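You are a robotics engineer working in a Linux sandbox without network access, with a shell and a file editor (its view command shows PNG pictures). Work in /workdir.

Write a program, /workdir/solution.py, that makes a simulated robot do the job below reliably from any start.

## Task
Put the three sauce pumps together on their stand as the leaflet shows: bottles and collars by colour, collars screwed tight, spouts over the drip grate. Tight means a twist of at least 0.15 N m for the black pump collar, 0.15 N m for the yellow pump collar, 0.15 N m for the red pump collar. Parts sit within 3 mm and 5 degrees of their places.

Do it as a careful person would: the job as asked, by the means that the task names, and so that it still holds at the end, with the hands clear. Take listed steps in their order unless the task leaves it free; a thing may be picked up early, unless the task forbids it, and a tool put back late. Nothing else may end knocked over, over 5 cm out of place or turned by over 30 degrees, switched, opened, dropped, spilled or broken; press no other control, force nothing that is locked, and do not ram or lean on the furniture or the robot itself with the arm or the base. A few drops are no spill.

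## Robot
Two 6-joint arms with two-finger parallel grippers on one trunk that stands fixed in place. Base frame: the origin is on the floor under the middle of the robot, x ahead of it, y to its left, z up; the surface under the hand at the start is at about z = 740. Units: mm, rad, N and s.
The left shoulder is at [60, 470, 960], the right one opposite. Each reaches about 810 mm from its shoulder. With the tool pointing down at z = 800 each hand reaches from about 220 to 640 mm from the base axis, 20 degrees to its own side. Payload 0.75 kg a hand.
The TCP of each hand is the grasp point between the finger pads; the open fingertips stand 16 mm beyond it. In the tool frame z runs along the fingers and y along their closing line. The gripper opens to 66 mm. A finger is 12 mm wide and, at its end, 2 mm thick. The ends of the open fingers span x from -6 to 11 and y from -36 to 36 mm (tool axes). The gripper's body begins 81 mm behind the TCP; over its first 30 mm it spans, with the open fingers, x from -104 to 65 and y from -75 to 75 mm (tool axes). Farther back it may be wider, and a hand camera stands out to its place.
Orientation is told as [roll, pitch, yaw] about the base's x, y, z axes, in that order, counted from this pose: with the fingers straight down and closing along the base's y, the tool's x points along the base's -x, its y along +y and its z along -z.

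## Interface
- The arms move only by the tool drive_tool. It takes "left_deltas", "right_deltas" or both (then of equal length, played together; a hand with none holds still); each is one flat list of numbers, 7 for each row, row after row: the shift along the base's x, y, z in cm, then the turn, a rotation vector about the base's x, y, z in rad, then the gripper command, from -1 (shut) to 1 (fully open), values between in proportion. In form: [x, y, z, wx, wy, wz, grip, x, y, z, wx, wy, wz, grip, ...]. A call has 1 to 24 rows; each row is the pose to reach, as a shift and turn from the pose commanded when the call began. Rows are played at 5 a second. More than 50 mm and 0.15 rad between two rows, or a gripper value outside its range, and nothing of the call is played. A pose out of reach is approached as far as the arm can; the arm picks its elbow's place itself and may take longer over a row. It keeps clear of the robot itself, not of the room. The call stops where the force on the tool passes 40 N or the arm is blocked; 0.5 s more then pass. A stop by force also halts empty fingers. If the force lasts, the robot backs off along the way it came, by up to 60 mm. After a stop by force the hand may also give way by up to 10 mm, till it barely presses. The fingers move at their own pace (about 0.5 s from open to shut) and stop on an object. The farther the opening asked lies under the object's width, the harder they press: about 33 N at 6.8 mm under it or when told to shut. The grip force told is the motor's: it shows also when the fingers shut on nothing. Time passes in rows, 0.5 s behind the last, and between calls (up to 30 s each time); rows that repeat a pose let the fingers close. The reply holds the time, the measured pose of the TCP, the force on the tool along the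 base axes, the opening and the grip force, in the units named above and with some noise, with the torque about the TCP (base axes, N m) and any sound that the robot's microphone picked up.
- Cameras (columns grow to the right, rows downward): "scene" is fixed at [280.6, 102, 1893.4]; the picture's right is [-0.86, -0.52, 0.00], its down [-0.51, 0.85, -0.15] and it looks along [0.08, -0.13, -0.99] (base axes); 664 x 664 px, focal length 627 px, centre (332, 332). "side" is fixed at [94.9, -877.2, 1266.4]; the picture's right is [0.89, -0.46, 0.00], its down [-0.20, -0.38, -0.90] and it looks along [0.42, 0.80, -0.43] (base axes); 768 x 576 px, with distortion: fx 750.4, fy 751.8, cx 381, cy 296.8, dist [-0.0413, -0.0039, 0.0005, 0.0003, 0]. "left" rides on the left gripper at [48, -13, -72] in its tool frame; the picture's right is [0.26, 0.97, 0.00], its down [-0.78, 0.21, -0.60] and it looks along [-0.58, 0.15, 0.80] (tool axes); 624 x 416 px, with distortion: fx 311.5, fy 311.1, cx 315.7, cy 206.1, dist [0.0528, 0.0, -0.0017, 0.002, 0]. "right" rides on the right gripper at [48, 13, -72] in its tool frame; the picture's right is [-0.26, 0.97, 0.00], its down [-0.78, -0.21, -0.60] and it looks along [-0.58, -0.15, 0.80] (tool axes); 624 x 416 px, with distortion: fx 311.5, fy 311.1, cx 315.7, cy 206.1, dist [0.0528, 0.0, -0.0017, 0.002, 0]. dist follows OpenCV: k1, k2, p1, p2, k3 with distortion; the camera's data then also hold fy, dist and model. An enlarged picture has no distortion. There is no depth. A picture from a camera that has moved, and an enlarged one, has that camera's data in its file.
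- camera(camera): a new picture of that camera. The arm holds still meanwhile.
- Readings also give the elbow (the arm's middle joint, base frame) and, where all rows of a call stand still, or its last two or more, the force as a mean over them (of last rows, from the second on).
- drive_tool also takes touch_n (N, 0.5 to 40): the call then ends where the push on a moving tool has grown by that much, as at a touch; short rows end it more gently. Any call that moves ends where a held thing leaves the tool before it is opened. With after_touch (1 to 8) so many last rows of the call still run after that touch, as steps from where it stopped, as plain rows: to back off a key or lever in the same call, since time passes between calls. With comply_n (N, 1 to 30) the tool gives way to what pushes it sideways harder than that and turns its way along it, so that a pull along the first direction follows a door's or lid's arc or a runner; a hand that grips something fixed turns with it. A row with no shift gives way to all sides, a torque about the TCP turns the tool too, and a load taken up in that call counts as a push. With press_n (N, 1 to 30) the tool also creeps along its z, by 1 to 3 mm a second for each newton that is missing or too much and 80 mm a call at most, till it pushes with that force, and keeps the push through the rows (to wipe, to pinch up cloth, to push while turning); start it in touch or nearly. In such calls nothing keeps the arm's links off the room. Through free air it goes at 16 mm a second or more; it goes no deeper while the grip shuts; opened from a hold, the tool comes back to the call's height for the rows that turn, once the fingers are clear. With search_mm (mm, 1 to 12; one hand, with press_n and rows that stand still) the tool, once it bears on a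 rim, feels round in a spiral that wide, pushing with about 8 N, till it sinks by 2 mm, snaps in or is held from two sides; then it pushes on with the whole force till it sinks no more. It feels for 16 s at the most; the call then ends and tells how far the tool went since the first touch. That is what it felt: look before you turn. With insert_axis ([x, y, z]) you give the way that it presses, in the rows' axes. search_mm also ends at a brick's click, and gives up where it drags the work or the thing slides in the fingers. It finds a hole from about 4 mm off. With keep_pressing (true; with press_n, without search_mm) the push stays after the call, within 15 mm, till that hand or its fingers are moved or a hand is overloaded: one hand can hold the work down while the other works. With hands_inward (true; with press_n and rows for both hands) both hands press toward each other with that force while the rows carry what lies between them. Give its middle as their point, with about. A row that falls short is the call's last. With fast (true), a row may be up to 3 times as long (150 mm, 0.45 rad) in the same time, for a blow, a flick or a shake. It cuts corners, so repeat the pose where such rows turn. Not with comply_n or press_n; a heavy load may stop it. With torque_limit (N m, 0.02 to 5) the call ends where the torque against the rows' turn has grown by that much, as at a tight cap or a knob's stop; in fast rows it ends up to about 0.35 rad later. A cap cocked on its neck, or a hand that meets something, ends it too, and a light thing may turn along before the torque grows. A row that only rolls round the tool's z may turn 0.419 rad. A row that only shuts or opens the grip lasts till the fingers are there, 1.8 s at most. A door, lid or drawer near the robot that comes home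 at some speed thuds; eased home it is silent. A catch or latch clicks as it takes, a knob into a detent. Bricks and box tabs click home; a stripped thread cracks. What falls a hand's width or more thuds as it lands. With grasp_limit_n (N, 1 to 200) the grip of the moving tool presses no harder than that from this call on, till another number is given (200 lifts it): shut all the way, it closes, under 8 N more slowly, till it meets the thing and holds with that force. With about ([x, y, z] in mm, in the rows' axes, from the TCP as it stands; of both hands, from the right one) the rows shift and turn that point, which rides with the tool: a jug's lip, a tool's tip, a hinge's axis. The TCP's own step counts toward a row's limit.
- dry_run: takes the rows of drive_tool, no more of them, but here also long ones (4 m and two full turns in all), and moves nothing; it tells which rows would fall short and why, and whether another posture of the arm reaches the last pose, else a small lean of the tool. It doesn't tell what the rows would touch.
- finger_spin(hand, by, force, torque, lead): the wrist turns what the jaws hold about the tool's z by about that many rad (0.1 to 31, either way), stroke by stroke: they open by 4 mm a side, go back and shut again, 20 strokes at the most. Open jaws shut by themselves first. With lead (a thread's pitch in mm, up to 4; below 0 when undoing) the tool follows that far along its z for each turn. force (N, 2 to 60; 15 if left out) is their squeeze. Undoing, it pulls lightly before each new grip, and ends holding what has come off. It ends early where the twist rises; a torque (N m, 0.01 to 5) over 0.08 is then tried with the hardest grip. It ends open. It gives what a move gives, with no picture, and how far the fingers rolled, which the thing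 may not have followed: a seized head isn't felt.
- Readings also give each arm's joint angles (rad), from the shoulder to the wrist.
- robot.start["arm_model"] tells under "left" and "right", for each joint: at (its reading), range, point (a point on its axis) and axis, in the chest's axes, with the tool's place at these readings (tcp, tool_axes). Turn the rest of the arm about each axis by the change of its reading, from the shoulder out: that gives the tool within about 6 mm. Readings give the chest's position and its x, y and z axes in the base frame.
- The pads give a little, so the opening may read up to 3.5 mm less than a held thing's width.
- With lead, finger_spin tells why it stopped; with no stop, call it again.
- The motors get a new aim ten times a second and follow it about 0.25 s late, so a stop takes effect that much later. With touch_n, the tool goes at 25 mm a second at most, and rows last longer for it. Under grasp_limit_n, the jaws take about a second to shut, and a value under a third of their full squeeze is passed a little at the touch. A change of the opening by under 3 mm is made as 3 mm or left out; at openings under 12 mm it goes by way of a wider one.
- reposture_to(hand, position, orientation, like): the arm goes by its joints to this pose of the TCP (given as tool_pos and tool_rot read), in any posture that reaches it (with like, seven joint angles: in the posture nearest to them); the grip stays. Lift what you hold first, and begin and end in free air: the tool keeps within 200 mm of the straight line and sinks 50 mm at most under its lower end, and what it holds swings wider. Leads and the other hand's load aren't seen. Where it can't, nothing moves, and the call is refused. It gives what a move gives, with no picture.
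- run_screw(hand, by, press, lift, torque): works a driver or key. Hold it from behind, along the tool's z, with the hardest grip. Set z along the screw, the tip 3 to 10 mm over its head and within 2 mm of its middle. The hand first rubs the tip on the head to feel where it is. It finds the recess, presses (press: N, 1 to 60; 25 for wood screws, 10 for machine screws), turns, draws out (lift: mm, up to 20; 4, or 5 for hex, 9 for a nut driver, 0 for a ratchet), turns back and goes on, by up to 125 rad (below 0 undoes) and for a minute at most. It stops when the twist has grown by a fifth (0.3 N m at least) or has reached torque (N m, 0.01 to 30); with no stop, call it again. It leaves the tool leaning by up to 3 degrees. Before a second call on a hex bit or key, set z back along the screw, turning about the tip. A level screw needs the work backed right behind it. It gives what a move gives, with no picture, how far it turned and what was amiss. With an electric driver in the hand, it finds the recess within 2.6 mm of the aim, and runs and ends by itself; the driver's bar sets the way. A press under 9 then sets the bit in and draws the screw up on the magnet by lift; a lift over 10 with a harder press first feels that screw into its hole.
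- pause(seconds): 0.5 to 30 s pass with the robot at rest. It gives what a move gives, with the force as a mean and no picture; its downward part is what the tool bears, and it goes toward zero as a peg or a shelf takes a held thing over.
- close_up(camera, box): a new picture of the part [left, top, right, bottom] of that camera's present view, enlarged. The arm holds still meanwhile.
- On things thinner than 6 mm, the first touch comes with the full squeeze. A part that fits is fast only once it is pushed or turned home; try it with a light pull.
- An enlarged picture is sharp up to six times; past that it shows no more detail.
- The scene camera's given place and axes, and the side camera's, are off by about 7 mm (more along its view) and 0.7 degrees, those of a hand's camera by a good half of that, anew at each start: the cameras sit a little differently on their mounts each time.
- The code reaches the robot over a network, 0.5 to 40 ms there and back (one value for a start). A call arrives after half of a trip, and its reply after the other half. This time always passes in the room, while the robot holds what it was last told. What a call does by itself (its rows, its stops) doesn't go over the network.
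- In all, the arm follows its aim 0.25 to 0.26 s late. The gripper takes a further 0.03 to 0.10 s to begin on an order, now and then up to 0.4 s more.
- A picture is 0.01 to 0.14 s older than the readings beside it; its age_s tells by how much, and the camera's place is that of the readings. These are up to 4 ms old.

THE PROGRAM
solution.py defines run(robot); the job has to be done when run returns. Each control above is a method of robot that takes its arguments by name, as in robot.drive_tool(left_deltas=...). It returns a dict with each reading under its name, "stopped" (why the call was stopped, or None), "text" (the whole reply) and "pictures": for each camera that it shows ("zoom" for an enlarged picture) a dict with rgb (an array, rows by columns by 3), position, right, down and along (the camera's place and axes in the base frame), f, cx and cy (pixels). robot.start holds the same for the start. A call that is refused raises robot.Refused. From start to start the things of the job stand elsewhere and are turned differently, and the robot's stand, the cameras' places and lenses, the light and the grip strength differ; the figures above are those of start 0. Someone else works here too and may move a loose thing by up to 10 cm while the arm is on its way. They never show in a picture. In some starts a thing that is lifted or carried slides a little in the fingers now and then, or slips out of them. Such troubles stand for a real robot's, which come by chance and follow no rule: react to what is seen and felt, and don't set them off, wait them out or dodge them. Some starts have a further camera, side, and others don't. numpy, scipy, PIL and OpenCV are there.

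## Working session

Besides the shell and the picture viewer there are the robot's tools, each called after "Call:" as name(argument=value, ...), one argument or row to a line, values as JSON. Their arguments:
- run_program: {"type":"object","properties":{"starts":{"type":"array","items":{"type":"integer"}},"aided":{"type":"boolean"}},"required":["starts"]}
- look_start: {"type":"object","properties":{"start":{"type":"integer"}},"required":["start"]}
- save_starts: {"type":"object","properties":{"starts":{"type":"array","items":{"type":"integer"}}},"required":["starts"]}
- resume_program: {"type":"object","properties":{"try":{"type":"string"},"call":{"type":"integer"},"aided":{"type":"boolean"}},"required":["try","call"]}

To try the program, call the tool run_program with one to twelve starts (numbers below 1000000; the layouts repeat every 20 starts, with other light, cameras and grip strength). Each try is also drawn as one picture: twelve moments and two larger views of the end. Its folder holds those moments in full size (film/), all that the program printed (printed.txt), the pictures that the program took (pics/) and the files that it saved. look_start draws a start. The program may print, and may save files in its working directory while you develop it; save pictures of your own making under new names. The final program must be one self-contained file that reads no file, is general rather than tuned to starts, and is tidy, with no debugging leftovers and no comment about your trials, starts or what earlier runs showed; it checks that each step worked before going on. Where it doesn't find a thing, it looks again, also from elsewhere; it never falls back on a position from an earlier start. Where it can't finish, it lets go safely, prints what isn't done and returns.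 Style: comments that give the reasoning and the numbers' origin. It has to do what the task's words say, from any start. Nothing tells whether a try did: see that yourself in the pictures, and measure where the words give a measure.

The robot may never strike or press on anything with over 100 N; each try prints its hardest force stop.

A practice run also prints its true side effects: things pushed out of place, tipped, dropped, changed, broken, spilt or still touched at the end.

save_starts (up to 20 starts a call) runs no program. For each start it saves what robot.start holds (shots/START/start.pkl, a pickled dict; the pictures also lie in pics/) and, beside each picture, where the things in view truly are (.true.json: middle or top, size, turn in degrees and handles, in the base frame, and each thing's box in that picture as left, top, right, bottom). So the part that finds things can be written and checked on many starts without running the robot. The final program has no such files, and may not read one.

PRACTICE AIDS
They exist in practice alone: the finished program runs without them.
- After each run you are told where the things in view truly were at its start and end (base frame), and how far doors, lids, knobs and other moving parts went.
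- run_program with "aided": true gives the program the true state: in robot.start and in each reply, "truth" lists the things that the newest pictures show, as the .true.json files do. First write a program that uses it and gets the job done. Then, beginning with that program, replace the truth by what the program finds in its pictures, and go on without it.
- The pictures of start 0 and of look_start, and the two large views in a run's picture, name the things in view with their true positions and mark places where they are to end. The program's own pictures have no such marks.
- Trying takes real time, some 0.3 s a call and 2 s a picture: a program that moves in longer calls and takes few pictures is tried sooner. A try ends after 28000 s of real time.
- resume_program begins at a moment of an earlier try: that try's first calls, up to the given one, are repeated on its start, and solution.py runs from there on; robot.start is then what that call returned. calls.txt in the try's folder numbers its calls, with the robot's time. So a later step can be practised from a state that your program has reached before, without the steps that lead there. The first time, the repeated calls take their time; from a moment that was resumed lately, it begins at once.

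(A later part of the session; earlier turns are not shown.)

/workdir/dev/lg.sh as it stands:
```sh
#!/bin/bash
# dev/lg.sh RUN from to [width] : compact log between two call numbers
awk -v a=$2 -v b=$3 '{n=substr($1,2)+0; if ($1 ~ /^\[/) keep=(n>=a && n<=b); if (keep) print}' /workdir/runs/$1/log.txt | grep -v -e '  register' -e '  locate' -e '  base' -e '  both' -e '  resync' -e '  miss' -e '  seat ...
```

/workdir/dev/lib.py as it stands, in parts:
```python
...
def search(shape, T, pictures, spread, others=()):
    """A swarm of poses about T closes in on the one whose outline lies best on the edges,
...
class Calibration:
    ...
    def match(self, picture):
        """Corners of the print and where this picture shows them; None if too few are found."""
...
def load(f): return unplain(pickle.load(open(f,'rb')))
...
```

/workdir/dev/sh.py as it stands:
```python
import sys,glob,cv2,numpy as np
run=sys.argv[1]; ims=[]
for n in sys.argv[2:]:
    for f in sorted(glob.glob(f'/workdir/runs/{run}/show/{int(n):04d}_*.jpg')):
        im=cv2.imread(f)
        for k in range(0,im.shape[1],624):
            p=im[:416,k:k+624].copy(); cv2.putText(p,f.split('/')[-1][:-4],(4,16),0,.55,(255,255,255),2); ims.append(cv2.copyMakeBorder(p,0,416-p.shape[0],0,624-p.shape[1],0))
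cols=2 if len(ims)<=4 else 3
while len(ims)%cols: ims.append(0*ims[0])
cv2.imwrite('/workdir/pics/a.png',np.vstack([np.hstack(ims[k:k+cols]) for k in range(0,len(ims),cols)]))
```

```bash
cd /workdir && cat src/b_shapes.py; dev/lg.sh 052_start82 75 260 170 | grep -v -e identify -e tie -e CHECK -e observer -e plans
```

```text
# ---------------------------------------------------------------------------
# Shapes: unions of convex solids, with the rims of holes drawn on as marks.
# One description serves for fitting to pictures and for keeping clear.
# ---------------------------------------------------------------------------

def ring(z, radius, half=(0, 0), at=(0, 0)):
    """A circle at the height z; with half sizes, a rectangle with corners of that radius."""
    turn = np.linspace(0, np.pi / 2, 5 if any(half) else 9)
    quarter = np.column_stack([np.cos(turn), np.sin(turn)]) * radius + np.maximum(np.subtract(half, radius), 0)
    flat = np.vstack([quarter, quarter[::-1] * [-1, 1], -quarter, quarter[::-1] * [1, -1]]) + at
    return np.column_stack([flat, np.full(len(flat), float(z))])


def lathe(*profile):
    """The points of a round solid, from pairs of height and radius."""
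    return np.vstack([ring(z, radius) for z, radius in profile])


def slab(low, high, half, corner, at=(0, 0)):
    return np.vstack([ring(z, corner, half, at) for z in (low, high)])


def block(xs, ys, zs):
    return np.array(list(itertools.product(xs, ys, zs)), float)


def rod(a, b, radius):
    along = np.subtract(b, a)
    return apply(pose(a, frame(along, X)), lathe((0, radius), (norm(along), radius)))


class Shape:
    def __init__(self, solids, marks=(), blur=0.15, ribbed=False):
        """blur is how far (mm) highlights and rounded edges move the outline in a picture.
        A ribbed shape stands for a coil, which has no clean outline and is known by its stripes."""
        self.blur, self.ribbed = blur, ribbed
        self.hulls = [ConvexHull(points) for points in solids]
        self.corners = np.vstack([hull.points[hull.vertices] for hull in self.hulls])
        self.middle, self.half = (self.corners.min(0) + self.corners.max(0)) / 2, np.ptp(self.corners, axis=0) / 2
        self.radius = norm(self.corners - self.middle, axis=1).max()
        self.levers = np.array([norm(np.cross(self.corners - self.middle, axis), axis=1).max() for axis in np.eye(3)])
        planes = [np.unique(np.round(hull.equations, 5), axis=0) for hull in self.hulls]
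        self.planes, self.firsts = np.vstack(planes), np.cumsum([0] + [len(p) for p in planes[:-1]])
        # An edge is its two ends and the normals of its two faces. Marks get opposite normals,
        # which makes them count from every side.
        edges = [[a, b, Z, -Z] for loop in marks for a, b in zip(loop, np.roll(loop, -1, 0))]
        for hull in self.hulls:
            normals = hull.equations[:, :3]
            for (i, k), j in np.ndenumerate(hull.neighbors):
                if i < j and normals[i] @ normals[j] < 0.9999:
                    edges.append([*hull.points[np.delete(hull.simplices[i], k)], normals[i], normals[j]])
        self.edges = np.array(edges)
        self.sharp = (self.edges[:, 2] * self.edges[:, 3]).sum(1) < np.cos(rad(50))

    def skin(self):
        """Points on the surface, 2.5 mm apart (farther on large things)."""
        step = max(2.5, self.radius / 28)
        triangles = np.vstack([hull.points[hull.simplices] for hull in self.hulls])
        area = norm(np.cross(triangles[:, 1] - triangles[:, 0], triangles[:, 2] - triangles[:, 0]), axis=1) / 2
        chance = np.random.default_rng(0)
        count = int(6 * area.sum() / step**2)
        points = np.einsum("nk,nkd->nd", chance.dirichlet([1, 1, 1], count),
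                           triangles[chance.choice(len(area), count, p=area / area.sum())])
        rims = self.edges[self.sharp]
        points = np.vstack([self.corners, *np.linspace(rims[:, 0], rims[:, 1], 60), points])
        return points[np.unique(np.floor(points / step), axis=0, return_index=True)[1]]

    def core(self):
        """A few points well inside."""
        chance = np.random.default_rng(0)
        points = self.middle + self.half * chance.uniform(-1, 1, (4000, 3))
        depth = self.distance(points)
        return points[depth < 0.3 * depth.min()][:24]

    def distance(self, points):
        """How far these points lie outside (negative: inside); too small off the corners."""
        heights = points @ self.planes[:, :3].T + self.planes[:, 3]
        return np.maximum.reduceat(heights, self.firsts, axis=-1).min(-1)

    def hides(self, eye, points, grown=-0.3):
        """Whether the solids, grown by so much, stand between the eye and each point."""
        rate = (points - eye) @ self.planes[:, :3].T
        at = (grown - self.planes[:, :3] @ eye - self.planes[:, 3]) / np.where(rate == 0, 1e-9, rate)
        enter = np.maximum.reduceat(np.where(rate < 0, at, 0), self.firsts, axis=1)
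        leave = np.minimum.reduceat(np.where(rate < 0, 1, at), self.firsts, axis=1)
        return (enter < np.minimum(leave, 1)).any(1)

    def showing(self, eye):
        """The running length, as seen from there, of the edges that face the eye or bound the shape."""
        a, b, first, second = self.edges.transpose(1, 0, 2)
        sight = unit(eye - a)
        facing = (first * sight).sum(1) > 0, (second * sight).sum(1) > 0
        return np.cumsum(norm(np.cross(b - a, sight), axis=1) * ((facing[0] != facing[1]) | (self.sharp & facing[0])))

    def outline(self, eye, count):
        """Points and directions of the edges that show from there, evenly spread as seen."""
        a, b, ends = self.edges[:, 0], self.edges[:, 1], self.showing(eye)
        at = (np.arange(count) + 0.5) * ends[-1] / count
        which = np.searchsorted(ends, at)
        starts = np.r_[0, ends][which]
        along = (b - a)[which]
        points = a[which] + along * ((at - starts) / (ends[which] - starts))[:, None]
        seen = ~self.hides(eye, points)
        return points[seen], unit(along[seen])


def lowest(shape, T):
    return (T[..., 2, None, :3] * shape.corners).sum(-1).min(-1) + T[..., 2, 3]


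def clearance(moving, obstacles, enough=10.0, floor=TABLE):
    """The least gap between two lists of shapes with poses, or to the table; at most enough."""
    least, radii = enough, np.array([other.radius for other, _ in obstacles])
    middles = np.reshape([place[:3, :3] @ other.middle + place[:3, 3] for other, place in obstacles], (-1, 3))
    for shape, T in moving:
        least = min(least, (shape.corners @ T[2, :3]).min() + T[2, 3] - floor)
        back = inverse(T)
        beyond = norm(np.maximum(np.abs(apply(back, middles) - shape.middle) - shape.half, 0), axis=1) - radii
        for other, place in itertools.compress(obstacles, beyond < max(least, 0)):
            into = back @ place
            pairs = (shape, other, into), (other, shape, inverse(into))
            if all(np.all(np.abs(apply(M, b.middle) - a.middle) < a.half + np.abs(M[:3, :3]) @ b.half + least) for a, b, M in pairs):
                for a, b, M in pairs:
                    points = apply(M, b.skin)
                    points = points[np.all(np.abs(points - a.middle) < a.half + max(least, 0), axis=1)]
                    least = min(least, a.distance(points).min(initial=least))
    return least


# The hand in its tool frame, as measured in pictures of it: a finger, which tapers to its tip,
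# and the slide's housing with the camera, the block opposite that, and the wrist.
TIP = np.array([2.0, 0.0, 16.0])
_tip, _root = block((-5, 9), (0, 2.5), [16]), block((-24, 31), (7, 31), [-62])
_edges = [np.vstack([_tip + (_root - _tip) * share for share in (0, 0.12, 0.3, 0.55, 1)]) * [1, s, 1] for s in (1, -1)]
FINGERS = [Shape([points]) for points in _edges]
PALM = Shape([block((-35, 37), (-76, 76), (-112, -62)), block((36, 68), (-28, 28), (-110, -74)),
              block((-112, -35), (-33, 33), (-140, -82)), block((-45, 45), (-40, 40), (-235, -112))])
ARM_TUBE = Shape([block((-30, FOREARM + 30), (-38, 38), (-35, 35))])
TRUNK = Shape([block((-300, 180), (-610, 610), (780, 845))])  # the platform that carries the arms, with 12 mm to spare


def fingers(T, opening):
    return [(finger, shifted(T, T[:3, 1] * s * opening / 2)) for finger, s in zip(FINGERS, (1, -1))]


def gripper(T, opening):
    return [*fingers(T, opening), (PALM, T)]


def may_fit(tools, openings, obstacles, least):
    """A quick sieve for many tool poses: whether points on the hand's edges keep that gap."""
    sides = np.repeat([Y / 2, -Y / 2, 0 * Y], [*map(len, _edges), len(PALM.corners)], 0)
    points = (np.vstack([*_edges, PALM.corners]) + openings[:, None, None] * sides) @ tools[:, :3, :3].transpose(0, 2, 1) + tools[:, None, :3, 3]
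    good = points[..., 2].min(1) >= TABLE + least
    for shape, T in obstacles:
        near = np.flatnonzero(good & (norm(tools[:, :3, 3] - apply(T, shape.middle), axis=1) < shape.radius + 190))
        local = apply(inverse(T), points[near])
        rows, columns = np.nonzero(np.all(np.abs(local - shape.middle) < shape.half + least, -1))
        good[near[rows[shape.distance(local[rows, columns]) < least]]] = False
    return good
[82] survey stand:0.64 rack:0.76 board:0.27 gutter:0.42 grate:0.63 black bottle:0.23 yellow bottle:0.49 red bottle:0.37 black collar:0.76 yellow collar:0.82 red collar:0.
[82] stand at [366.62 -28.12 740.09] -1.8151627753736908 551.7720593140863
[86] look gutter left 2 0.47 [398.42 282.72 758.43] [-0.01 -0. 1. ] [ 0.71 0.57 1.49 0.03 -0.03 0.14]
[86] take gutter left cost 0.07 tool [398.43 280.65 775.43] [ 0.01 0. -1. ] grasp [ 2. 0. 25.5] 56 0.0
[88] recheck gutter 0.48 [ 0.93 0.61 0.41 0.06 -0.59 -0.16]
[95] width 35.1 of 36
[101] sight gutter to seat [ 1.03 -1.97 -19.62 -0.66 -4.27 0.41] TRUE [([-1.2, -44.6, 34.0], 0.0, 4)]
[105] sight gutter to seat [ 0.59 -1.45 -19.93 -0.2 0.04 0.09] TRUE [([-1.2, -44.6, 35.0], 0.0, 1)]
[111] hook [ -0.84 -0.06 -11.19 0.26 -0.02 -0.18]
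[118] slid [-0.61 2.05 -0.97 -2.87 0.74 -0.21] 35.6
[124] check gutter 0.65 [-1.22 -0.23 -0.67 0.86 3.77 0.11] TRUE [([0.7, -44.1, 14.0], 0.0, 0)]
[129] look grate left 2 0.6 [311.99 244.93 756.01] [ 0. -0. 1.] [-0.99 -0.11 -2.93 -0.05 -0.05 0.21]
[129] take grate left cost 0.05 tool [312.61 242.99 769.5 ] [-0. 0. -1.] grasp [ 2. 0. 24.] 30 0.0
[131] recheck grate 0.58 [ 0.21 -0.08 2.98 -0.11 0.38 -0.28]
[138] width 8.9 of 10
[144] sight grate to seat [ -0.83 -0.85 -21.05 -0.28 -0.72 -0.19] TRUE [([-0.8, -42.4, 50.0], 180.0, 0)]
[148] sight grate to seat [ 0.56 -1.87 -20.46 -0.23 0.01 -0.22] TRUE [([-2.5, -43.9, 49.0], 180.0, 1)]
[152] hook [ 0.62 -0.02 -13.09 -0.1 -0.1 0.16]
[159] slid [-1.59 0.89 -2.3 -3.47 0.74 0.16] 9.7
[165] check grate 0.68 [-0.65 1.34 1.79 1.39 0.46 0.49] TRUE [([-1.2, -44.6, 30.0], 180.0, 2)]
[165] TROUBLE fit_part the grate is not down in its place ['fit_part', 'advance', 'insert', 'put_in', 'check']
[183] survey stand:0.64 rack:0.76 board:0.27 grate:0.0 black bottle:0.23 yellow bottle:0.49 red bottle:0.37 black collar:0.76 yellow collar:0.82 red collar:0.88 barrel:0.
[189] look grate right 2 0.37 [322.4 -14.31 768.43] [ 0.01 -0.03 1. ] [-1.45 2.23 -1.97 0.06 -0.02 -0.74]
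[197] look black bottle left 2 0.47 [772.45 264.28 788.24] [-0. -0. 1.] [ -4.22 -16.1 -10.34 -7.7 13.86 -100.73]
[197] take black bottle left cost 2.89 tool [767.65 269.38 841.32] [ 0.75 -0.43 -0.5 ] grasp [ -8.01 -2.92 101.23] 49.0 0.0
[200] recheck black bottle 0.45 [-0.68 2. -1.21 0.45 0.95 0.03]
[207] width 27.3 of 29.0
[215] sight black bottle to seat [ 0.81 -1.98 -45.74 1.16 0.19 -3.74] TRUE [([-87.3, 27.7, 103.0], 92.0, 0)]
[220] sight black bottle to seat [ 2.02 -0.28 -40.73 -0.26 0.06 -1.53] TRUE [([-85.1, 27.2, 97.0], 89.0, 1)]
[230] down 25.5 [(-2.0, 0.4, 12.7, 0), (-0.7, 2.2, 6.6, -1), (0.9, -0.6, 7.6, -1), (0.6, -0.4, 6.4, -1), (0.4, 0.4, 3.2, -1), (-0.1, 1.2, 0.4, -1), (-0.0, -0.8, -0.7, -1)
[233] sight black bottle to seat [ -0.27 0.87 -25.49 0.85 0.36 -0.41] TRUE [([-84.6, 29.4, 83.0], 88.0, 1)]
[233] depth 2.5
[237] sight black bottle to seat [ 0.38 1.19 -49.97 0.96 -0.16 -0.25] TRUE [([-83.7, 29.6, 108.0], 89.0, 1)]
[243] sight black bottle to seat [ -0.1 -0.21 -39.58 -0.15 -0.1 0.97] TRUE [([-83.9, 30.6, 97.0], 88.0, 2)]
[260] down 8.9 [(0.1, 0.2, 11.6, -1), (0.3, -0.8, 8.2, 0), (-0.1, -0.9, 6.4, -1), (0.3, -0.7, 5.2, 0), (-0.1, -0.5, 3.3, 0), (-0.5, -0.3, 0.7, 0), (-0.1, -1.3, -0.4, 0), 
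```

```bash
cd /workdir && for s in 82 89 90 93 96 98; do echo "== $s"; grep -E -A1 "check (gutter|grate)" runs/052_start$s/log.txt | grep -v '^--' | sed -e 's/ t[0-9]* c[0-9]*\]/]/' -e 's/  */ /g' | paste - - | cut -c1-170 | head -6;  grep -E "slid|recheck gutter|recheck grate" runs/052_start$s/log.txt | sed -e 's/ t[0-9]* c[0-9]*\]/]/' -e 's/  */ /g' | head -8; done
```

```text
== 82
[88] recheck gutter 0.48 [ 0.93 0.61 0.41 0.06 -0.59 -0.16]	[88] both [ 1.53 0.68 0.22 0.32 -3.34 -0.06]
[124] check gutter 0.65 [-1.22 -0.23 -0.67 0.86 3.77 0.11] TRUE [([0.7, -44.1, 14.0], 0.0, 0)]	[124] seated 0.7 1.0
[131] recheck grate 0.58 [ 0.21 -0.08 2.98 -0.11 0.38 -0.28]	[131] both [ 0.29 -0.35 2.41 0.02 -0.31 -0.06]
[165] check grate 0.68 [-0.65 1.34 1.79 1.39 0.46 0.49] TRUE [([-1.2, -44.6, 30.0], 180.0, 2)]	[165] seated 4.3 1.4
[88] recheck gutter 0.48 [ 0.93 0.61 0.41 0.06 -0.59 -0.16]
[118] slid [-0.61 2.05 -0.97 -2.87 0.74 -0.21] 35.6
[131] recheck grate 0.58 [ 0.21 -0.08 2.98 -0.11 0.38 -0.28]
[159] slid [-1.59 0.89 -2.3 -3.47 0.74 0.16] 9.7
== 89
[53] recheck gutter 0.53 [ 0.03 0.35 -0.46 0.1 -0.28 -0.1 ]	[53] both [ 0.71 0.44 -0.86 0.09 -3.01 -0.07]
[85] check gutter 0.49 [-2.17 0.49 3.11 -0.23 -5.52 -0.59] TRUE [([-0.0, -52.0, 18.0], 180.0, 11)]	[85] seated 5.2 2.6
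[110] recheck gutter 0.37 [ 0.65 -1.31 -0.54 -0.17 0.12 -0.09]	[110] both [ 0.87 -1.82 -0.59 -0.16 -0.88 -0.1 ]
[146] check gutter 0.46 [-0.14 0.45 -1.76 1.05 -0.04 0.55] TRUE [([-1.0, -44.0, 14.0], 180.0, 0)]	[146] seated 0.3 0.4
[155] recheck grate 0.58 [-0.3 -1.28 1.45 -0.08 -0.83 -0.56]	[155] both [-0.21 -1.6 2.1 -0.24 -1.18 -0.54]
[192] check grate 0.46 [-1.19 -0.91 1.01 0.23 1.95 0.33] TRUE [([1.0, -43.0, 27.0], 180.0, 0)]	[192] seated 1.9 1.4
[53] recheck gutter 0.53 [ 0.03 0.35 -0.46 0.1 -0.28 -0.1 ]
[79] slid [ -0.82 6.82 -11.8 -1.98 0.83 0.21] 35.5
[110] recheck gutter 0.37 [ 0.65 -1.31 -0.54 -0.17 0.12 -0.09]
[140] slid [ 0.03 0.69 0.24 3.22 -0.12 0.33] 36.6
[155] recheck grate 0.58 [-0.3 -1.28 1.45 -0.08 -0.83 -0.56]
[186] slid [-3.17 1.69 -2.65 -3.64 -0.01 0.3 ] 9.6
== 90
[86] recheck gutter 0.45 [-0.13 0.61 0.74 0.03 -0.55 0.1 ]	[86] both [ 0.75 0.96 0.81 0.25 -4.21 0.11]
[124] check gutter 0.73 [-1.24 0.08 -0.62 2.34 3.17 -0.03] TRUE [([1.0, -43.3, 14.0], 0.0, 0)]	[124] seated 0.9 1.0
[130] recheck grate 0.59 [ 0.06 0.05 0.37 0.22 -2.65 -0.01]	[130] both [-0.03 -0.01 0.05 0.06 -0.8 -0. ]
[161] check grate 0.59 [-1.58 -0.39 -0.48 -0.56 -0.66 0.12] TRUE [([1.6, -44.1, 27.0], 0.0, 0)]	[161] seated -0.1 1.7
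[86] recheck gutter 0.45 [-0.13 0.61 0.74 0.03 -0.55 0.1 ]
[118] slid [ 0.81 -0.5 -2.66 -3.19 1.02 -0.48] 36.0
[130] recheck grate 0.59 [ 0.06 0.05 0.37 0.22 -2.65 -0.01]
[156] slid [-0.08 -0.04 -3.98 -2.86 2.23 -0.13] 9.7
== 93
[87] recheck gutter 0.46 [-0.51 0.18 1.5 0.01 -1.32 0.1 ]	[87] both [ 0.12 0.28 1.46 -0.1 -3.59 -0.03]
[123] check gutter 0.66 [-1.26 0.52 1.09 0.64 -1.36 0.15] TRUE [([-1.2, -44.0, 14.0], 180.0, 0)]	[123] seated 2.8 1.4
[130] recheck grate 0.6 [-0.46 0.14 1.09 0.18 -2.39 -0.36]	[130] both [-0.51 0.14 1.1 0.22 -2.43 -0.09]
[163] check grate 0.67 [-1.91 1.18 1.06 0.49 1.75 0.29] TRUE [([-1.2, -44.0, 27.0], 0.0, 0)]	[163] seated 2.3 2.1
[87] recheck gutter 0.46 [-0.51 0.18 1.5 0.01 -1.32 0.1 ]
[117] slid [-1.02 2.83 -1.83 -2.94 -0.13 -0.16] 35.9
[130] recheck grate 0.6 [-0.46 0.14 1.09 0.18 -2.39 -0.36]
[157] slid [ 1.5 1.22 -2.41 -3.57 0.04 -0.05] 9.7
== 96
[101] recheck gutter 0.48 [-1.31 1.06 -0.91 0.04 -0.69 0.24]	[101] both [-0.88 0.67 -1.37 0.13 -2.19 0.16]
[139] check gutter 0.63 [ 0.74 -0.96 1.95 -1.22 -1. -0.5 ] TRUE [([2.5, -43.2, 17.0], 180.0, 1)]	[139] seated 4.6 1.1
[164] recheck gutter 0.36 [-1.12 -5.04 1.54 -0.79 0.16 0.16]	[164] both [-1.19 -4.86 2.6 -0.53 0.51 0.12]
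[204] recheck grate 0.56 [-0.58 0.59 0.6 -0.16 -2.41 0.16]	[204] both [-0.49 0.47 0.39 0.03 -2.93 0.07]
[241] check grate 0.61 [-1.65 2.18 -1.21 1.19 -0.09 0.13] TRUE [([-0.9, -40.8, 27.0], 180.0, 0)]	[241] seated -0.7 2.7
[101] recheck gutter 0.48 [-1.31 1.06 -0.91 0.04 -0.69 0.24]
[134] slid [-1.18 -1.81 -1.74 0.76 3.42 0.41] 36.0
[164] recheck gutter 0.36 [-1.12 -5.04 1.54 -0.79 0.16 0.16]
[204] recheck grate 0.56 [-0.58 0.59 0.6 -0.16 -2.41 0.16]
[235] slid [ 2.85 -3.69 5.1 0.05 3.54 -0. ] 9.8
== 98
[81] recheck gutter 0.29 [ 9.02 -1.09 1.79 -0.1 1.24 -0.21]	[81] both [ 9.03 -0.44 1.92 -0.11 1.43 -0.29]
[118] check gutter 0.48 [-0.89 0.24 1.76 1.69 0.38 0.74] TRUE [([30.4, -42.5, 17.0], -180.0, 1)]	[118] seated 2.6 0.9
[126] recheck grate 0.57 [-0.47 0.61 0.45 0.24 -1.83 -0.05]	[126] both [-0.5 0.51 0.37 0.25 -0.67 -0.07]
[159] check grate 0.56 [-0.12 1.34 1.96 -0.38 2.77 0.22] TRUE [([1.3, -41.4, 30.0], -180.0, 3)]	[159] seated 7.2 1.4
[186] recheck grate 0.42 [-1.12 -0.14 1.22 0.81 0.42 0.08]	[186] both [-0.51 0.01 0.2 0.53 0.19 0.11]
[218] check grate 0.61 [ 1.85 2.4 1.57 -0.32 2.65 0.23] TRUE [([3.5, -41.1, 30.0], -180.0, 2)]	[218] seated 6.6 3.2
[81] recheck gutter 0.29 [ 9.02 -1.09 1.79 -0.1 1.24 -0.21]
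[112] slid [-3.88 -0.81 -1.6 -0.53 3.57 -0.19] 35.7
[126] recheck grate 0.57 [-0.47 0.61 0.45 0.24 -1.83 -0.05]
[154] slid [-1.99 -0.53 -1.01 -1.06 3.6 -0.13] 9.9
[186] recheck grate 0.42 [-1.12 -0.14 1.22 0.81 0.42 0.08]
[213] slid [-2.07 -1.79 -3.48 1.27 -3.15 -0.06] 9.5
[245] recheck grate 0.41 [-0.81 -0.01 1.17 0.78 0.43 -0. ]
[276] slid [-1.95 0.73 -6.47 1.71 -3.26 -0.11] 9.5
```

```bash
cd /workdir && dev/lg.sh 052_start90 700 800 260 | grep -v -e identify -e tie -e observer -e plans; python3 dev/sh.py 052_start90 $(ls runs/052_start90/show | cut -c1-4 | sort -u | awk '$1+0>=725 && $1+0<=770' | tr '\n' ' ')
```

```text
[703] look black collar left 2 0.63 [429.76 249.34 760.35] [ 0.03 -0.01 1. ] [-0.15 1.74 -0.24 0.07 0.01 -8.51]
[703] take black collar left cost 0.01 tool [431.9 248.51 769.28] [-0.03 0.01 -1. ] grasp [ 0.35 1.97 21. ] 57.2 0.0
[705] recheck black collar 0.7 [ 0.77 -0.26 -0.92 -0.74 0.08 0.02]
[711] width 36.0 of 37.2
[715] CHECKPOINT above 715
[720] sight black collar to seat [ -1.48 2.76 -34.17 0.36 2.29 0.3 ] TRUE [([-82.8, 31.1, 143.0], 122.0, 2)]
[724] sight black collar to seat [ -1.1 1.72 -26.62 0.8 1.01 0.11] TRUE [([-84.5, 30.0, 136.0], 122.0, 1)]
[732] down 9.5 [(1.1, -1.7, 12.6, 0), (-0.8, 0.2, 11.1, -1), (1.2, -1.4, 8.5, 0), (1.1, -0.0, 6.4, 1), (0.8, -0.4, 5.2, 3), (-0.3, -0.8, 3.8, 2), (-1.1, -0.2, 0.0, 0), (-1.1, 0.0, 0.0, 2), (-0.8, -0.3, 0.0, 5)]
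[733] rub 9.4 [-0.36 0.29 -4.29]
[734] rub 9.3 [-1.25 1.11 -7.36]
[735] rub 9.3 [-0.5 0.56 -4.36]
[736] rub 9.7 [-1.26 1.05 -4.61]
[737] rub 9.6 [-0.55 0.44 -4.5 ]
[738] rub 9.1 [-0.96 1.01 -6.65]
[740] sight black collar to seat [ -1.21 1. -14.22 1.1 0.32 0.04] TRUE [([-85.3, 29.4, 123.0], 123.0, 1)]
[740] depth -0.2
[743] sight black collar to seat [ -2.12 1.09 -35.55 0.77 0.96 0.15] TRUE [([-85.0, 30.8, 144.0], 122.0, 1)]
[748] sight black collar to seat [ 0.24 0.65 -24.59 0.78 -1.14 0.13] TRUE [([-84.7, 28.6, 134.0], 123.0, 2)]
[761] down 1.0 [(-0.2, -0.7, 10.6, 0), (-1.0, -0.3, 8.2, 1), (-0.6, 0.4, 4.1, 0), (0.2, 0.4, 3.8, 0), (0.4, 0.1, 3.0, 0), (-0.0, 0.2, 0.4, 0), (0.3, 0.2, -0.4, 0), (0.5, -0.1, -2.4, 1), (-1.0, -0.1, -6.3, 1), (-0.8, -0.4, -8.2, 0), (-0.6, -0.2, -8.2, 0), (0.2,
[761] CHECKPOINT in 761
[766] TROUBLE fit_part the black bottle is not where it was ['fit_part', 'advance', 'insert', 'put_in', 'check', 'pictures_of']
[784] survey stand:0.67 rack:0.77 board:0.41 black collar:0.0 yellow collar:0.8 red collar:0.83 head:0.54 head:0.42 head:0.32
[794] look black collar left 3 0.11 [462.21 118.82 850.83] [-0.01 0.01 1. ] [ 6.38 6.28 -3.71 -0. -0.01 3.23]
[794] TROUBLE fit_part the black collar is not where it was seen ['fit_part', 'advance', 'fetch', 'look_at', 'miss']
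```

```bash
cd /workdir && sed -n '758,768p' runs/052_start90/trace.txt | cut -c1-220; grep -E '^\[76[0-9]' runs/052_start90/log.txt | cut -c1-200 | grep -v down; ls runs/052_start90/show | grep '^07[456]'; python3 dev/sh.py 052_start90 748 764 765 766
```

```text
#758 t1023.7 drive_tool {'left_deltas': 1} l:[453.2, 103.2, 859.5] F[-5.3, 4.1, 3.7] w35.9  []
#759 t1024.5 drive_tool {'left_deltas': 1} l:[453.9, 102.6, 859.3] F[8.4, -8.8, 12.6] w35.9  []
#760 t1025.2 drive_tool {'left_deltas': 1} l:[454.2, 102.5, 859.3] F[9.8, -8.9, 11.8] w35.9  []
#761 t1026.0 drive_tool {'left_deltas': 1} l:[454.2, 102.5, 859.3] F[8.4, -8.6, 14.2] w35.9  []
#762 t1027.7 drive_tool {'left_deltas': 1, 'grasp_limit_n': 200} l:[454.1, 102.4, 859.7] F[-2.8, 1.8, 0.1] w41.9  []
#763 t1030.7 drive_tool {'left_deltas': 12} l:[454.2, 105.4, 852.8] F[-5.9, 4.5, 1.7] w41.9  []
#764 t1032.2 drive_tool {'left_deltas': 5} l:[456.8, 104.7, 897.6] F[0.0, -0.6, -6.2] w41.9  []
#765 t1032.2 close_up {'camera': 'left'}   
#766 t1032.2 close_up {'camera': 'right'}   
#767 t1033.6 pause {'seconds': 0.5}   []
#768 t1034.6 pause {'seconds': 0.5}   []
[761 t1026 c133] CHECKPOINT in 761
[765 t1032 c133]   register left black bottle 0.2 [ 5.05 -0.68  0.07] [ 0.02  0.13 -0.03]
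[766 t1032 c133]   register right black bottle 0.06 [-0.71  0.52  0.37] [-0.01 -0.02 -0.01]
[766 t1032 c133] TROUBLE fit_part the black bottle is not where it was ['fit_part', 'advance', 'insert', 'put_in', 'check', 'pictures_of']
0740_locate.jpg
0740_locate.pkl
0743_locate.jpg
0743_locate.pkl
0748_locate.jpg
0748_locate.pkl
0765_unregistered.jpg
0765_unregistered.pkl
0766_unregistered.jpg
0766_unregistered.pkl
```

View /workdir/pics/a.png

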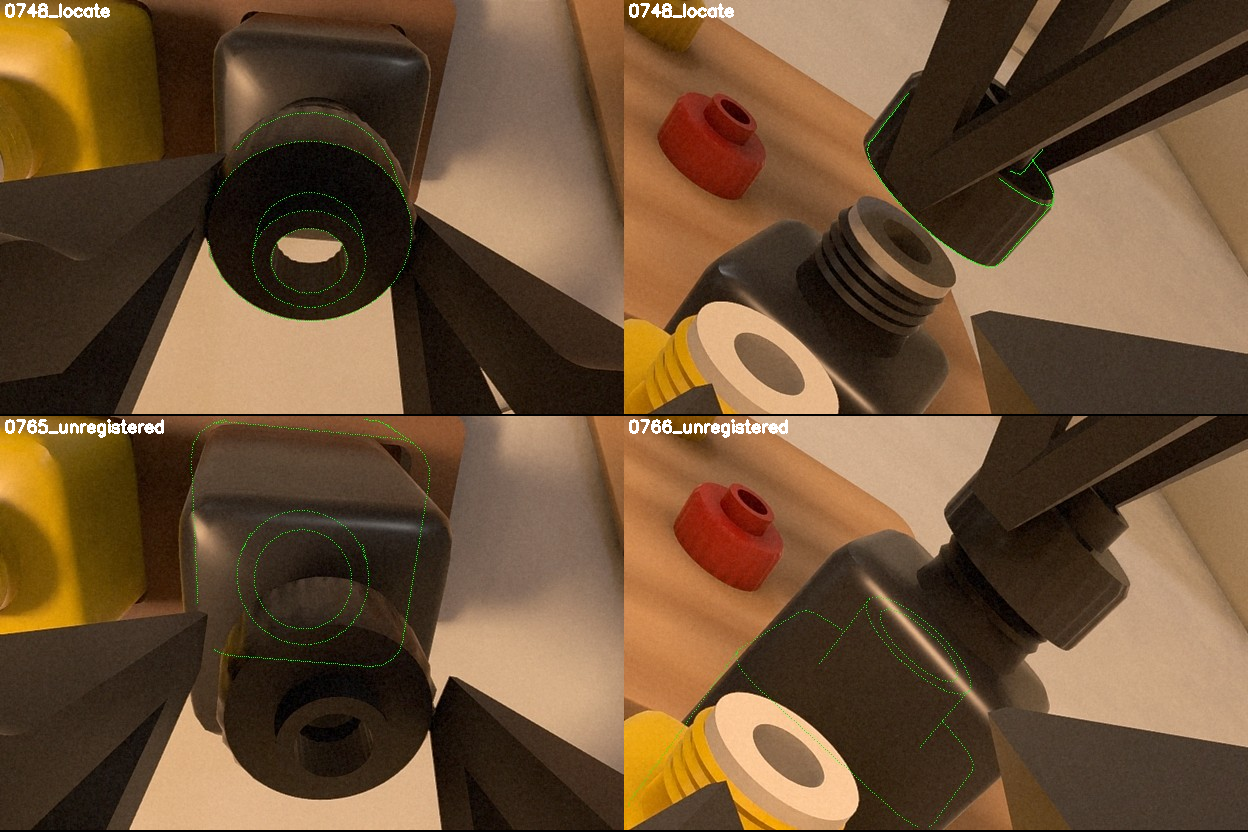

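```bash
cd /workdir && dev/lg.sh 052_start82 820 975 230 | grep -v -e identify -e tie -e observer -e plans -e survey; ls runs/052_start82/show | awk '$1+0>=850 && $1+0<=965' | grep jpg | tr '\n' ' '; grep -E '^#8(6[0-9]|70) ' runs/052_start82/trace.txt | cut -c1-160
```

```text
[823] look yellow collar left 2 0.72 [462.24 372.96 760.55] [-0. -0. 1.] [-1.05 -0.64 0.22 1.02 -0.18 -3.05]
[823] take yellow collar left cost 0.22 tool [468.82 373.43 767.66] [-0.33 0.07 -0.94] grasp [ 0.98 5.56 19.65] 57.2 0.0
[825] recheck yellow collar 0.86 [-0.54 0.28 0.47 0.43 1.13 0. ]
[832] width 35.9 of 37.2
[835] CHECKPOINT above 835
[838] sight yellow collar to seat [ -1.17 -1.58 -33.71 -1.19 1.05 -0.03] TRUE [([-85.6, 29.2, 109.0], 27.0, 0)]
[842] sight yellow collar to seat [ -0.79 -0.05 -26.89 -0.22 -0.39 0.15] TRUE [([-85.6, 29.2, 109.0], 27.0, 0)]
[851] down 7.4 [(0.8, 0.0, 12.9, 1), (-0.3, 1.1, 5.6, 0), (-0.0, 0.1, 6.1, 0), (0.4, -0.6, 5.3, 0), (-0.1, -0.3, 3.3, 0), (-0.4, 0.2, 0.9, 0), (-0.2, 0.2, -0.2, 1), (0.4, -0.3, -1.5, 1), (0.5, -0.7, -2.1, 2), (0.5, -0.6, -2.1, 3)]
[852] rub 7.5 [-0.72 0.8 -3.71]
[859] rub 7.2 [-0.1 0.76 -3.75]
[860] rub 7.4 [-1.1 1.43 -3.24]
[861] rub 7.5 [-0.33 0.89 -4.11]
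[862] rub 7.3 [-0.94 1.27 -5.76]
[863] rub 7.2 [-0.88 1.16 -3.19]
[865] sight yellow collar to seat [ -1.25 1.25 -11.3 -0.17 0.73 -0.16] TRUE [([-85.6, 29.2, 109.0], 27.0, 0)]
[865] depth 2.7
[865] CHECKPOINT in 865
[870] check yellow collar 0.27 [ 0.25 7.11 2.24 9.98 -2.48 -0.17] TRUE [([-85.6, 29.2, 109.0], 27.0, 0)]
[870] TROUBLE fit_part the yellow collar is not down in its place ['fit_part', 'advance', 'insert', 'put_in', 'check']
[896] look yellow collar right 2 0.57 [417.1 0.95 837.44] [ 0.32 0.43 -0.85] [ 18.68 23.79 8.29 -125.11 -112.13 -61.56]
[896] TROUBLE fit_part no hand can take the yellow collar as it lies ['fit_part', 'advance', 'fetch', 'regrasp', 'hindrance']
[921] look yellow collar left 2 0.41 [419.05 4.82 837.9 ] [ 0.32 0.43 -0.85] [ 1.95 3.86 0.46 16.95 22.49 -44.7 ]
[921] TROUBLE fit_part no hand can take the yellow collar as it lies ['fit_part', 'advance', 'fetch', 'regrasp', 'hindrance']
[948] look yellow collar left 3 0.33 [416.42 47.31 849.04] [0.01 0.01 1. ] [ 1.04 47.51 -11.01 143.68 -35.9 15.69]
[948] take yellow collar left cost 1.15 tool [412.39 49.01 857.46] [ 0.22 -0.1 -0.97] grasp [ 3.86 -2.23 20.37] 57.2 0.0
[950] recheck yellow collar 0.82 [ 0.4 -0.4 0.55 -1.43 -1.97 0.04]
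[957] width 36.7 of 37.2
[962] TROUBLE fit_part stopped in row 8 (left hand): the force on the tool passed its limit at 40 N (the readings are from after the stop); the commanded pose is now the measured one ['fit_part', 'advance', 'fetch', 'regrasp', 'se
[970] CHECKPOINT above 970
[973] sight yellow collar to seat [ 8.67 18.28 -92.08 19.07 19.7 -1.91] TRUE [([16.5, 20.6, 196.0], 36.0, 27)]
[973] TROUBLE fit_part the left arm cannot go straight to [395. -35. 883.] ['fit_part', 'advance', 'insert', 'put_in', 'straight']
0865_locate.jpg 0870_locate.jpg 0896_look.jpg 0921_look.jpg 0948_look.jpg 0950_recheck.jpg #860 t1164.3 drive_tool {'left_deltas': 19} l:[397.1, -29.9, 861.5] F[9.8, -11.0, 12.4] w35.9  []
#861 t1168.6 drive_tool {'left_deltas': 19} l:[396.7, -29.4, 861.6] F[-4.9, 6.4, 5.1] w35.9  []
#862 t1172.9 drive_tool {'left_deltas': 19} l:[395.7, -29.2, 861.4] F[-9.2, 13.8, 3.5] w35.9  []
#863 t1177.2 drive_tool {'left_deltas': 19} l:[396.6, -29.8, 861.4] F[-1.4, 2.0, 8.1] w35.9  []
#864 t1177.2 close_up {'camera': 'left'}   
#865 t1177.2 close_up {'camera': 'right'}   
#866 t1178.5 drive_tool {'left_deltas': 1, 'grasp_limit_n': 200} l:[395.7, -28.8, 855.6] F[-4.9, 5.9, 2.4] w41.9  []
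#867 t1181.4 drive_tool {'left_deltas': 12} l:[394.8, -25.3, 843.0] F[10.8, -12.9, 2.6] w41.6  []
#868 t1183.0 drive_tool {'left_deltas': 5} l:[400.6, -10.7, 884.3] F[9.5, -13.0, -3.7] w41.9  []
#869 t1183.0 close_up {'camera': 'left'}   
#870 t1183.0 close_up {'camera': 'right'}   
```

```bash
cd /workdir && cat > dev/ins.py <<'E'
import sys,re,glob
for run in sys.argv[1:]:
  for f in sorted(glob.glob(f'/workdir/runs/{run}*/log.txt')):
    out=[];cur=None;t0=0
    for l in open(f):
        m=re.match(r'\[(\d+) t(\d+) c\d+\]\s+(\S+)(.*)',l)
        if not m: continue
        n,t,k,rest=m.groups()
        if k=='take': out.append('\n  %s@%s'%(' '.join(rest.split(' cost')[0].split()),n))
        elif k=='down': out.append('d'+rest.split()[0])
        elif k=='rub': out.append('r'+rest.split()[0])
        elif k=='depth': out.append('D'+rest.strip())
        elif k=='TROUBLE': out.append('!'+rest.split('[')[0].replace(' fit_part','')[:40])
        elif k=='check' and 'spout' in rest: out.append('S'+rest.split()[3])
        elif k=='check': out.append('c'+re.search(r'-?\d\.\d+',rest).group())
        elif k=='CHECKPOINT' and '-' in rest: out.append('OK t'+t)
    print('==',f.split('/')[-2],' '.join(out))
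E
python3 dev/ins.py 052_start82 052_start89 052_start90 052_start96 | cut -c1-200
```

```text
== 052_start82 
  stand right@51 
  gutter left@86 c0.65 OK t186 
  grate left@129 c0.68 ! the grate is not down in its place  OK t267 
  black bottle left@197 d25.5 D2.5 d8.9 D19.1 c0.58 OK t356 
  yellow bottle left@276 d11.8 D16.4 c0.66 OK t424 
  red bottle left@325 d-0.2 D28.3 c0.49 OK t501 
  barrel right@379 d-0.4 D67.7 c0.88 OK t572 
  barrel right@428 d9.2 D59.6 c0.72 OK t626 
  barrel right@475 d10.1 D81.2 c0.76 OK t736 
  spring right@541 d-0.2 D7.5 c0.31 OK t810 
  spring right@590 d-0.2 D10.4 c0.36 OK t865 
  spring right@637 d5.9 D0.6 d8.9 D0.4 d-0.2 D13.5 c0.14 OK t954 
  black collar left@719 d6.3 r6.2 r0.4 c0.67 c0.58 c0.6 c0.62 c0.62 OK t1107 
  yellow collar left@823 d7.4 r7.5 r7.2 r7.4 r7.5 r7.3 r7.2 D2.7 c0.27 ! the yellow collar is not down in its pl ! no hand can take the yellow collar as i ! no hand can take the yellow collar as i 
  yellow collar left@948 ! stopped in row 8 (left hand): the force ! the left arm cannot go straight to  ! the left arm cannot go straight to  ! the yellow collar cannot be set down as ! stopped in ro
== 052_start89 
  gutter left@51 c0.49 ! the gutter is not down in its place  
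  gutter left@107 c0.46 OK t226 
  grate left@152 c0.46 OK t300 
  head right@199 
  stand left@236 
  black bottle left@269 d0.5 D27.0 c0.58 OK t478 
  yellow bottle left@323 d0.6 D25.6 c0.52 OK t558 
  red bottle left@378 d19.6 D2.8 d-0.5 D23.0 c0.46 OK t674 
  barrel right@457 d52.3 D12.8 D65.9 c0.69 OK t766 
  barrel right@529 d-0.4 D70.3 c0.78 OK t827 
  barrel right@578 d0.5 D68.4 c0.67 OK t883 
  spring left@627 d-0.4 D7.3 c0.25 OK t958 
  spring right@677 d8.3 D1.6 d1.9 D8.2 c0.23 OK t1033 
  spring right@744 d6.8 D0.6 d0.3 D7.6 c0.0 OK t1115 
  black collar left@808 d9.8 r2.9 c0.65 c0.65 c0.55 c0.56 ! the fingers slipped off the collar  c0.59 c0.6 OK t1292 
  yellow collar left@947 d9.7 r8.1 r1.5 c0.59 c0.64 c0.62 c0.64 ! the fingers slipped off the collar  c0.66 c0.63 OK t1479 
  red collar left@1091 d6.6 r6.9 r6.5 r6.4 r6.3 r1.4 c0.6 c0.68 c0.63 c0.64 c0.64 c0.61 OK t1672 
  head right@1210 d11.4 D8.2 c0.84 S-115.4 S-1.2 OK t1770 
  head right@1269 d2.3 D16.7 c0.74 S-98.6 S-1.1 OK t1868 
  head right@1336 d1.5 D20.2 c0.65 S120.7 S-94.8 S-1.0 OK t1988 S-2.6 S-1.2 S-1.0 S-2.5 S-0.2 OK t2011 S-0.2 S-1.2 S-1.2
== 052_start90 
  stand left@48 
  gutter left@84 c0.73 OK t170 
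  grate left@128 c0.59 OK t212 
  black bottle left@166 d-0.4 D28.6 c0.61 OK t273 
  yellow bottle left@218 d-0.2 D28.0 c0.54 OK t342 
  red bottle left@272 d-0.3 D28.7 c0.49 OK t406 
  barrel right@323 d-1.7 D63.7 c0.83 OK t479 
  barrel right@374 
  barrel right@414 d0.2 D59.2 c0.73 OK t607 
  barrel right@461 
  barrel right@503 d0.6 D66.0 c0.82 OK t744 
  spring right@558 d2.6 D9.6 c0.37 OK t812 
  spring right@607 d2.5 D7.2 c0.47 OK t877 
  spring right@654 d2.2 D9.3 c0.36 OK t937 
  black collar left@703 d9.5 r9.4 r9.3 r9.3 r9.7 r9.6 r9.1 D-0.2 d1.0 ! the black bottle is not where it was  ! the black collar is not where it was se 
  black collar left@818 ! the black bottle is not where it was  ! the black collar cannot be set down as  ! the black bottle is not where it was  ! the black collar cannot be put in as it 
  black collar left@937 ! the black bottle is not where it was  ! the black bottle is not where it was  ! the black bottle is not where it was  ! stopped in row 8 (left hand): the force ! the black bo
== 052_start96 ! prepare the left arm fell short  
  stand right@62 
  gutter left@99 c0.63 ! the gutter is not down in its place  
  gutter right@162 ! the fingers are held back 10 mm before  OK t269 
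  grate left@202 c0.61 OK t337 
  stand right@243 
  black bottle left@287 d23.9 D3.6 D3.7 d25.4 D3.3 D3.4 d24.9 D3.4 D3.7 d24.9 D2.8 d-0.1 D27.5 c0.71 OK t540 
  yellow bottle left@442 d25.9 D2.6 d-0.2 D29.1 c0.55 OK t614 
  red bottle left@516 
  red bottle right@560 d24.9 D2.8 d0.0 D29.2 c0.58 OK t775 
  barrel right@642 d0.3 D57.2 c0.7 OK t838 
  barrel right@689 
  barrel left@736 d3.5 D66.1 c0.77 OK t976 
  barrel right@779 
  barrel right@824 d0.6 D70.3 c0.72 OK t1096 
  spring right@877 d1.5 D13.4 c0.36 OK t1167 
  spring right@932 d11.8 D-1.7 d10.6 D-1.8 d10.1 D-3.4 d10.8 D-0.6 d11.1 D-1.2 d1.1 D8.7 c0.37 OK t1282 
  spring right@1071 d11.1 D-0.3 d9.9 D-1.7 d9.0 D-1.5 d8.6 D-1.4 d8.9 D-1.4 d9.0 D-1.6 d9.0 D-0.1 d1.4 D8.0 c0.44 OK t1447 
  black collar left@1257 d15.2 r7.2 r7.2 r6.6 r6.6 r6.9 r2.1 c0.59 c0.65 c0.59 c0.6 ! the fingers slipped off the collar  c0.61 c0.61 OK t1664 
  yellow collar left@1400 d8.7 r8.8 r3.2 r3.3 r3.6 r3.7 r3.2 D6.8 c0.69 c0.66 c0.62 c0.66 c0.59 OK t1844 
  red collar left@1517 d7.8 r7.8 r7.6 r3.4 r3.4 r3.3 r2.7 c0.65 c0.66 c0.62 c0.65 c0.62 OK t2031 
  head right@1630 d21.3 D0.2 d21.2 D-0.5 d0.5 D20.0 c0.6 S4.2 S0.6 OK t2151 
  head right@1731 d17.0 D0.9 d20.8 D0.2 d2.0 D18.8 c0.64 S-100.0 S1.2 OK t2403 
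  head right@1869 d0.5 D18.3 c0.72 S-100.3 S2.1 S0.4 OK t2546 S-2.1 S1.6 S0.4
```

```bash
cd /workdir && cat > dev/end.py <<'E'
import sys,glob,pickle,numpy as np
def rz(a): return np.array([[np.cos(a),-np.sin(a),0],[np.sin(a),np.cos(a),0],[0,0,1]])
for run in sys.argv[1:]:
  for f in sorted(glob.glob(f'/workdir/runs/{run}*/end.pkl')):
    t=pickle.load(open(f,'rb')); S=[i for i in t if i['name']=='sauce stand'][0]
    print('==',f.split('/')[-2])
    o=[]
    for i in t:
        p=rz(-np.radians(S['yaw']))@(np.subtract(i['centre'],[*S['centre'][:2],740]))
        if any(k in i['name'] for k in('gutter','grate','bottle','collar','pump')): o.append(f"{i['name'].replace('pump ','').replace('sauce ','').replace('drip ','')}({p[0]:.0f},{p[1]:.0f},{p[2]:.0f} y{(i['yaw']-S['yaw']+180)%360-180:.0f} t{i['tilt']})")
    print(' '.join(o))
E
python3 dev/end.py 052_start89 052_start96; grep -h coils runs/052_*/log.txt | sed -e 's/.*coils//' | sort -k2 | awk '{printf "%s | ", $0} NR%3==0 {print ""}'; python3 -c "
import pickle; print(pickle.load(open('/workdir/runs/052_start89/end.pkl','rb'))[-3:])"
```

```text
== 052_start89
black bottle(-84,29,57 y-1 t0) barrel(-85,28,64 y179 t0) spring(85,30,89 y-133 t0) head(86,-2,127 y1 t5) yellow bottle(1,29,57 y179 t0) barrel(85,30,64 y-91 t0) spring(-85,29,89 y-170 t0) head(1,-1,128 y1 t4) red bottle(86,30,57 y-90 t0) barrel(-0,29,64 y-120 t0) spring(-0,29,89 y60 t1) head(-85,-2,128 y0 t4) gutter(1,-42,14 y-180 t0) grate(1,-42,27 y-180 t0) black collar(-84,29,109 y-170 t0)
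== 052_start96
black bottle(-86,30,57 y0 t0) barrel(-86,30,64 y-61 t0) spring(-1,29,89 y-153 t1) head(-1,-1,129 y-1 t3) yellow bottle(-1,29,57 y-180 t0) barrel(85,29,64 y40 t0) spring(-85,30,89 y-10 t1) head(-84,-1,128 y2 t4) red bottle(85,29,57 y0 t0) barrel(-1,29,64 y-120 t0) spring(84,29,89 y-142 t0) head(84,-1,128 y0 t3) gutter(-1,-42,14 y-180 t0) grate(-2,-41,27 y-180 t0) black collar(-86,30,109 y3 t0)
 yellow False [0.   0.   0.01] |  yellow False [0.   0.   0.02] |  red False [0. 0. 0.] | 
 red False [0. 0. 0.] |  red False [0.01 0.02 0.04] |  red False [0.01 0.02 0.14] | 
 red False [0.01 0.03 0.06] |  yellow False [0.01 0.04 0.18] |  yellow False [0.02 0.03 0.07] | 
 red False [0.02 0.04 0.2 ] |  red False [0.02 0.05 0.08] |  red False [0.02 0.06 0.1 ] | 
 black True [0.   0.   0.01] |  red True [0.   0.   0.01] |  yellow True [0.   0.   0.01] | 
 black True [0. 0. 0.] |  black True [0. 0. 0.] |  yellow True [0. 0. 0.] | 
 black True [0.93 0.99 1.  ] |  red True [0.95 0.99 1.  ] |  yellow True [0.96 1.   1.  ] | 
 black True [0.97 0.99 1.  ] |  black True [0.97 1.   1.  ] |  yellow True [0.97 1.   1.  ] | 
 black True [0.98 1.   1.  ] |  black True [0.98 1.   1.  ] |  red True [0.98 1.   1.  ] | 
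 yellow True [0.98 1.   1.  ] |  black True [0.99 1.   1.  ] |  black True [0.99 1.   1.  ] | 
 black True [0.99 1.   1.  ] |  black True [0.99 1.   1.  ] |  yellow True [0.99 1.   1.  ] | 
 red True [1. 1. 1.] |  yellow True [1. 1. 1.] |  yellow True [1. 1. 1.] | 
[{'name': 'drip gutter', 'centre': [316.0, 65.0, 754.0], 'size': [222.0, 36.0, 17.0], 'yaw': 91.0, 'tilt': 0, 'foot_top_z': [746.0, 763.0]}, {'name': 'drip grate', 'centre': [316.0, 65.0, 767.0], 'size': [214.0, 28.0, 21.0], 'yaw': 91.0, 'tilt': 0, 'foot_top_z': [757.0, 778.0]}, {'name': 'black pump collar', 'centre': [386.0, 152.0, 849.0], 'size': [38.0, 38.0, 24.0], 'yaw': 101.0, 'tilt': 0, 'foot_top_z': [837.0, 861.0]}]
```

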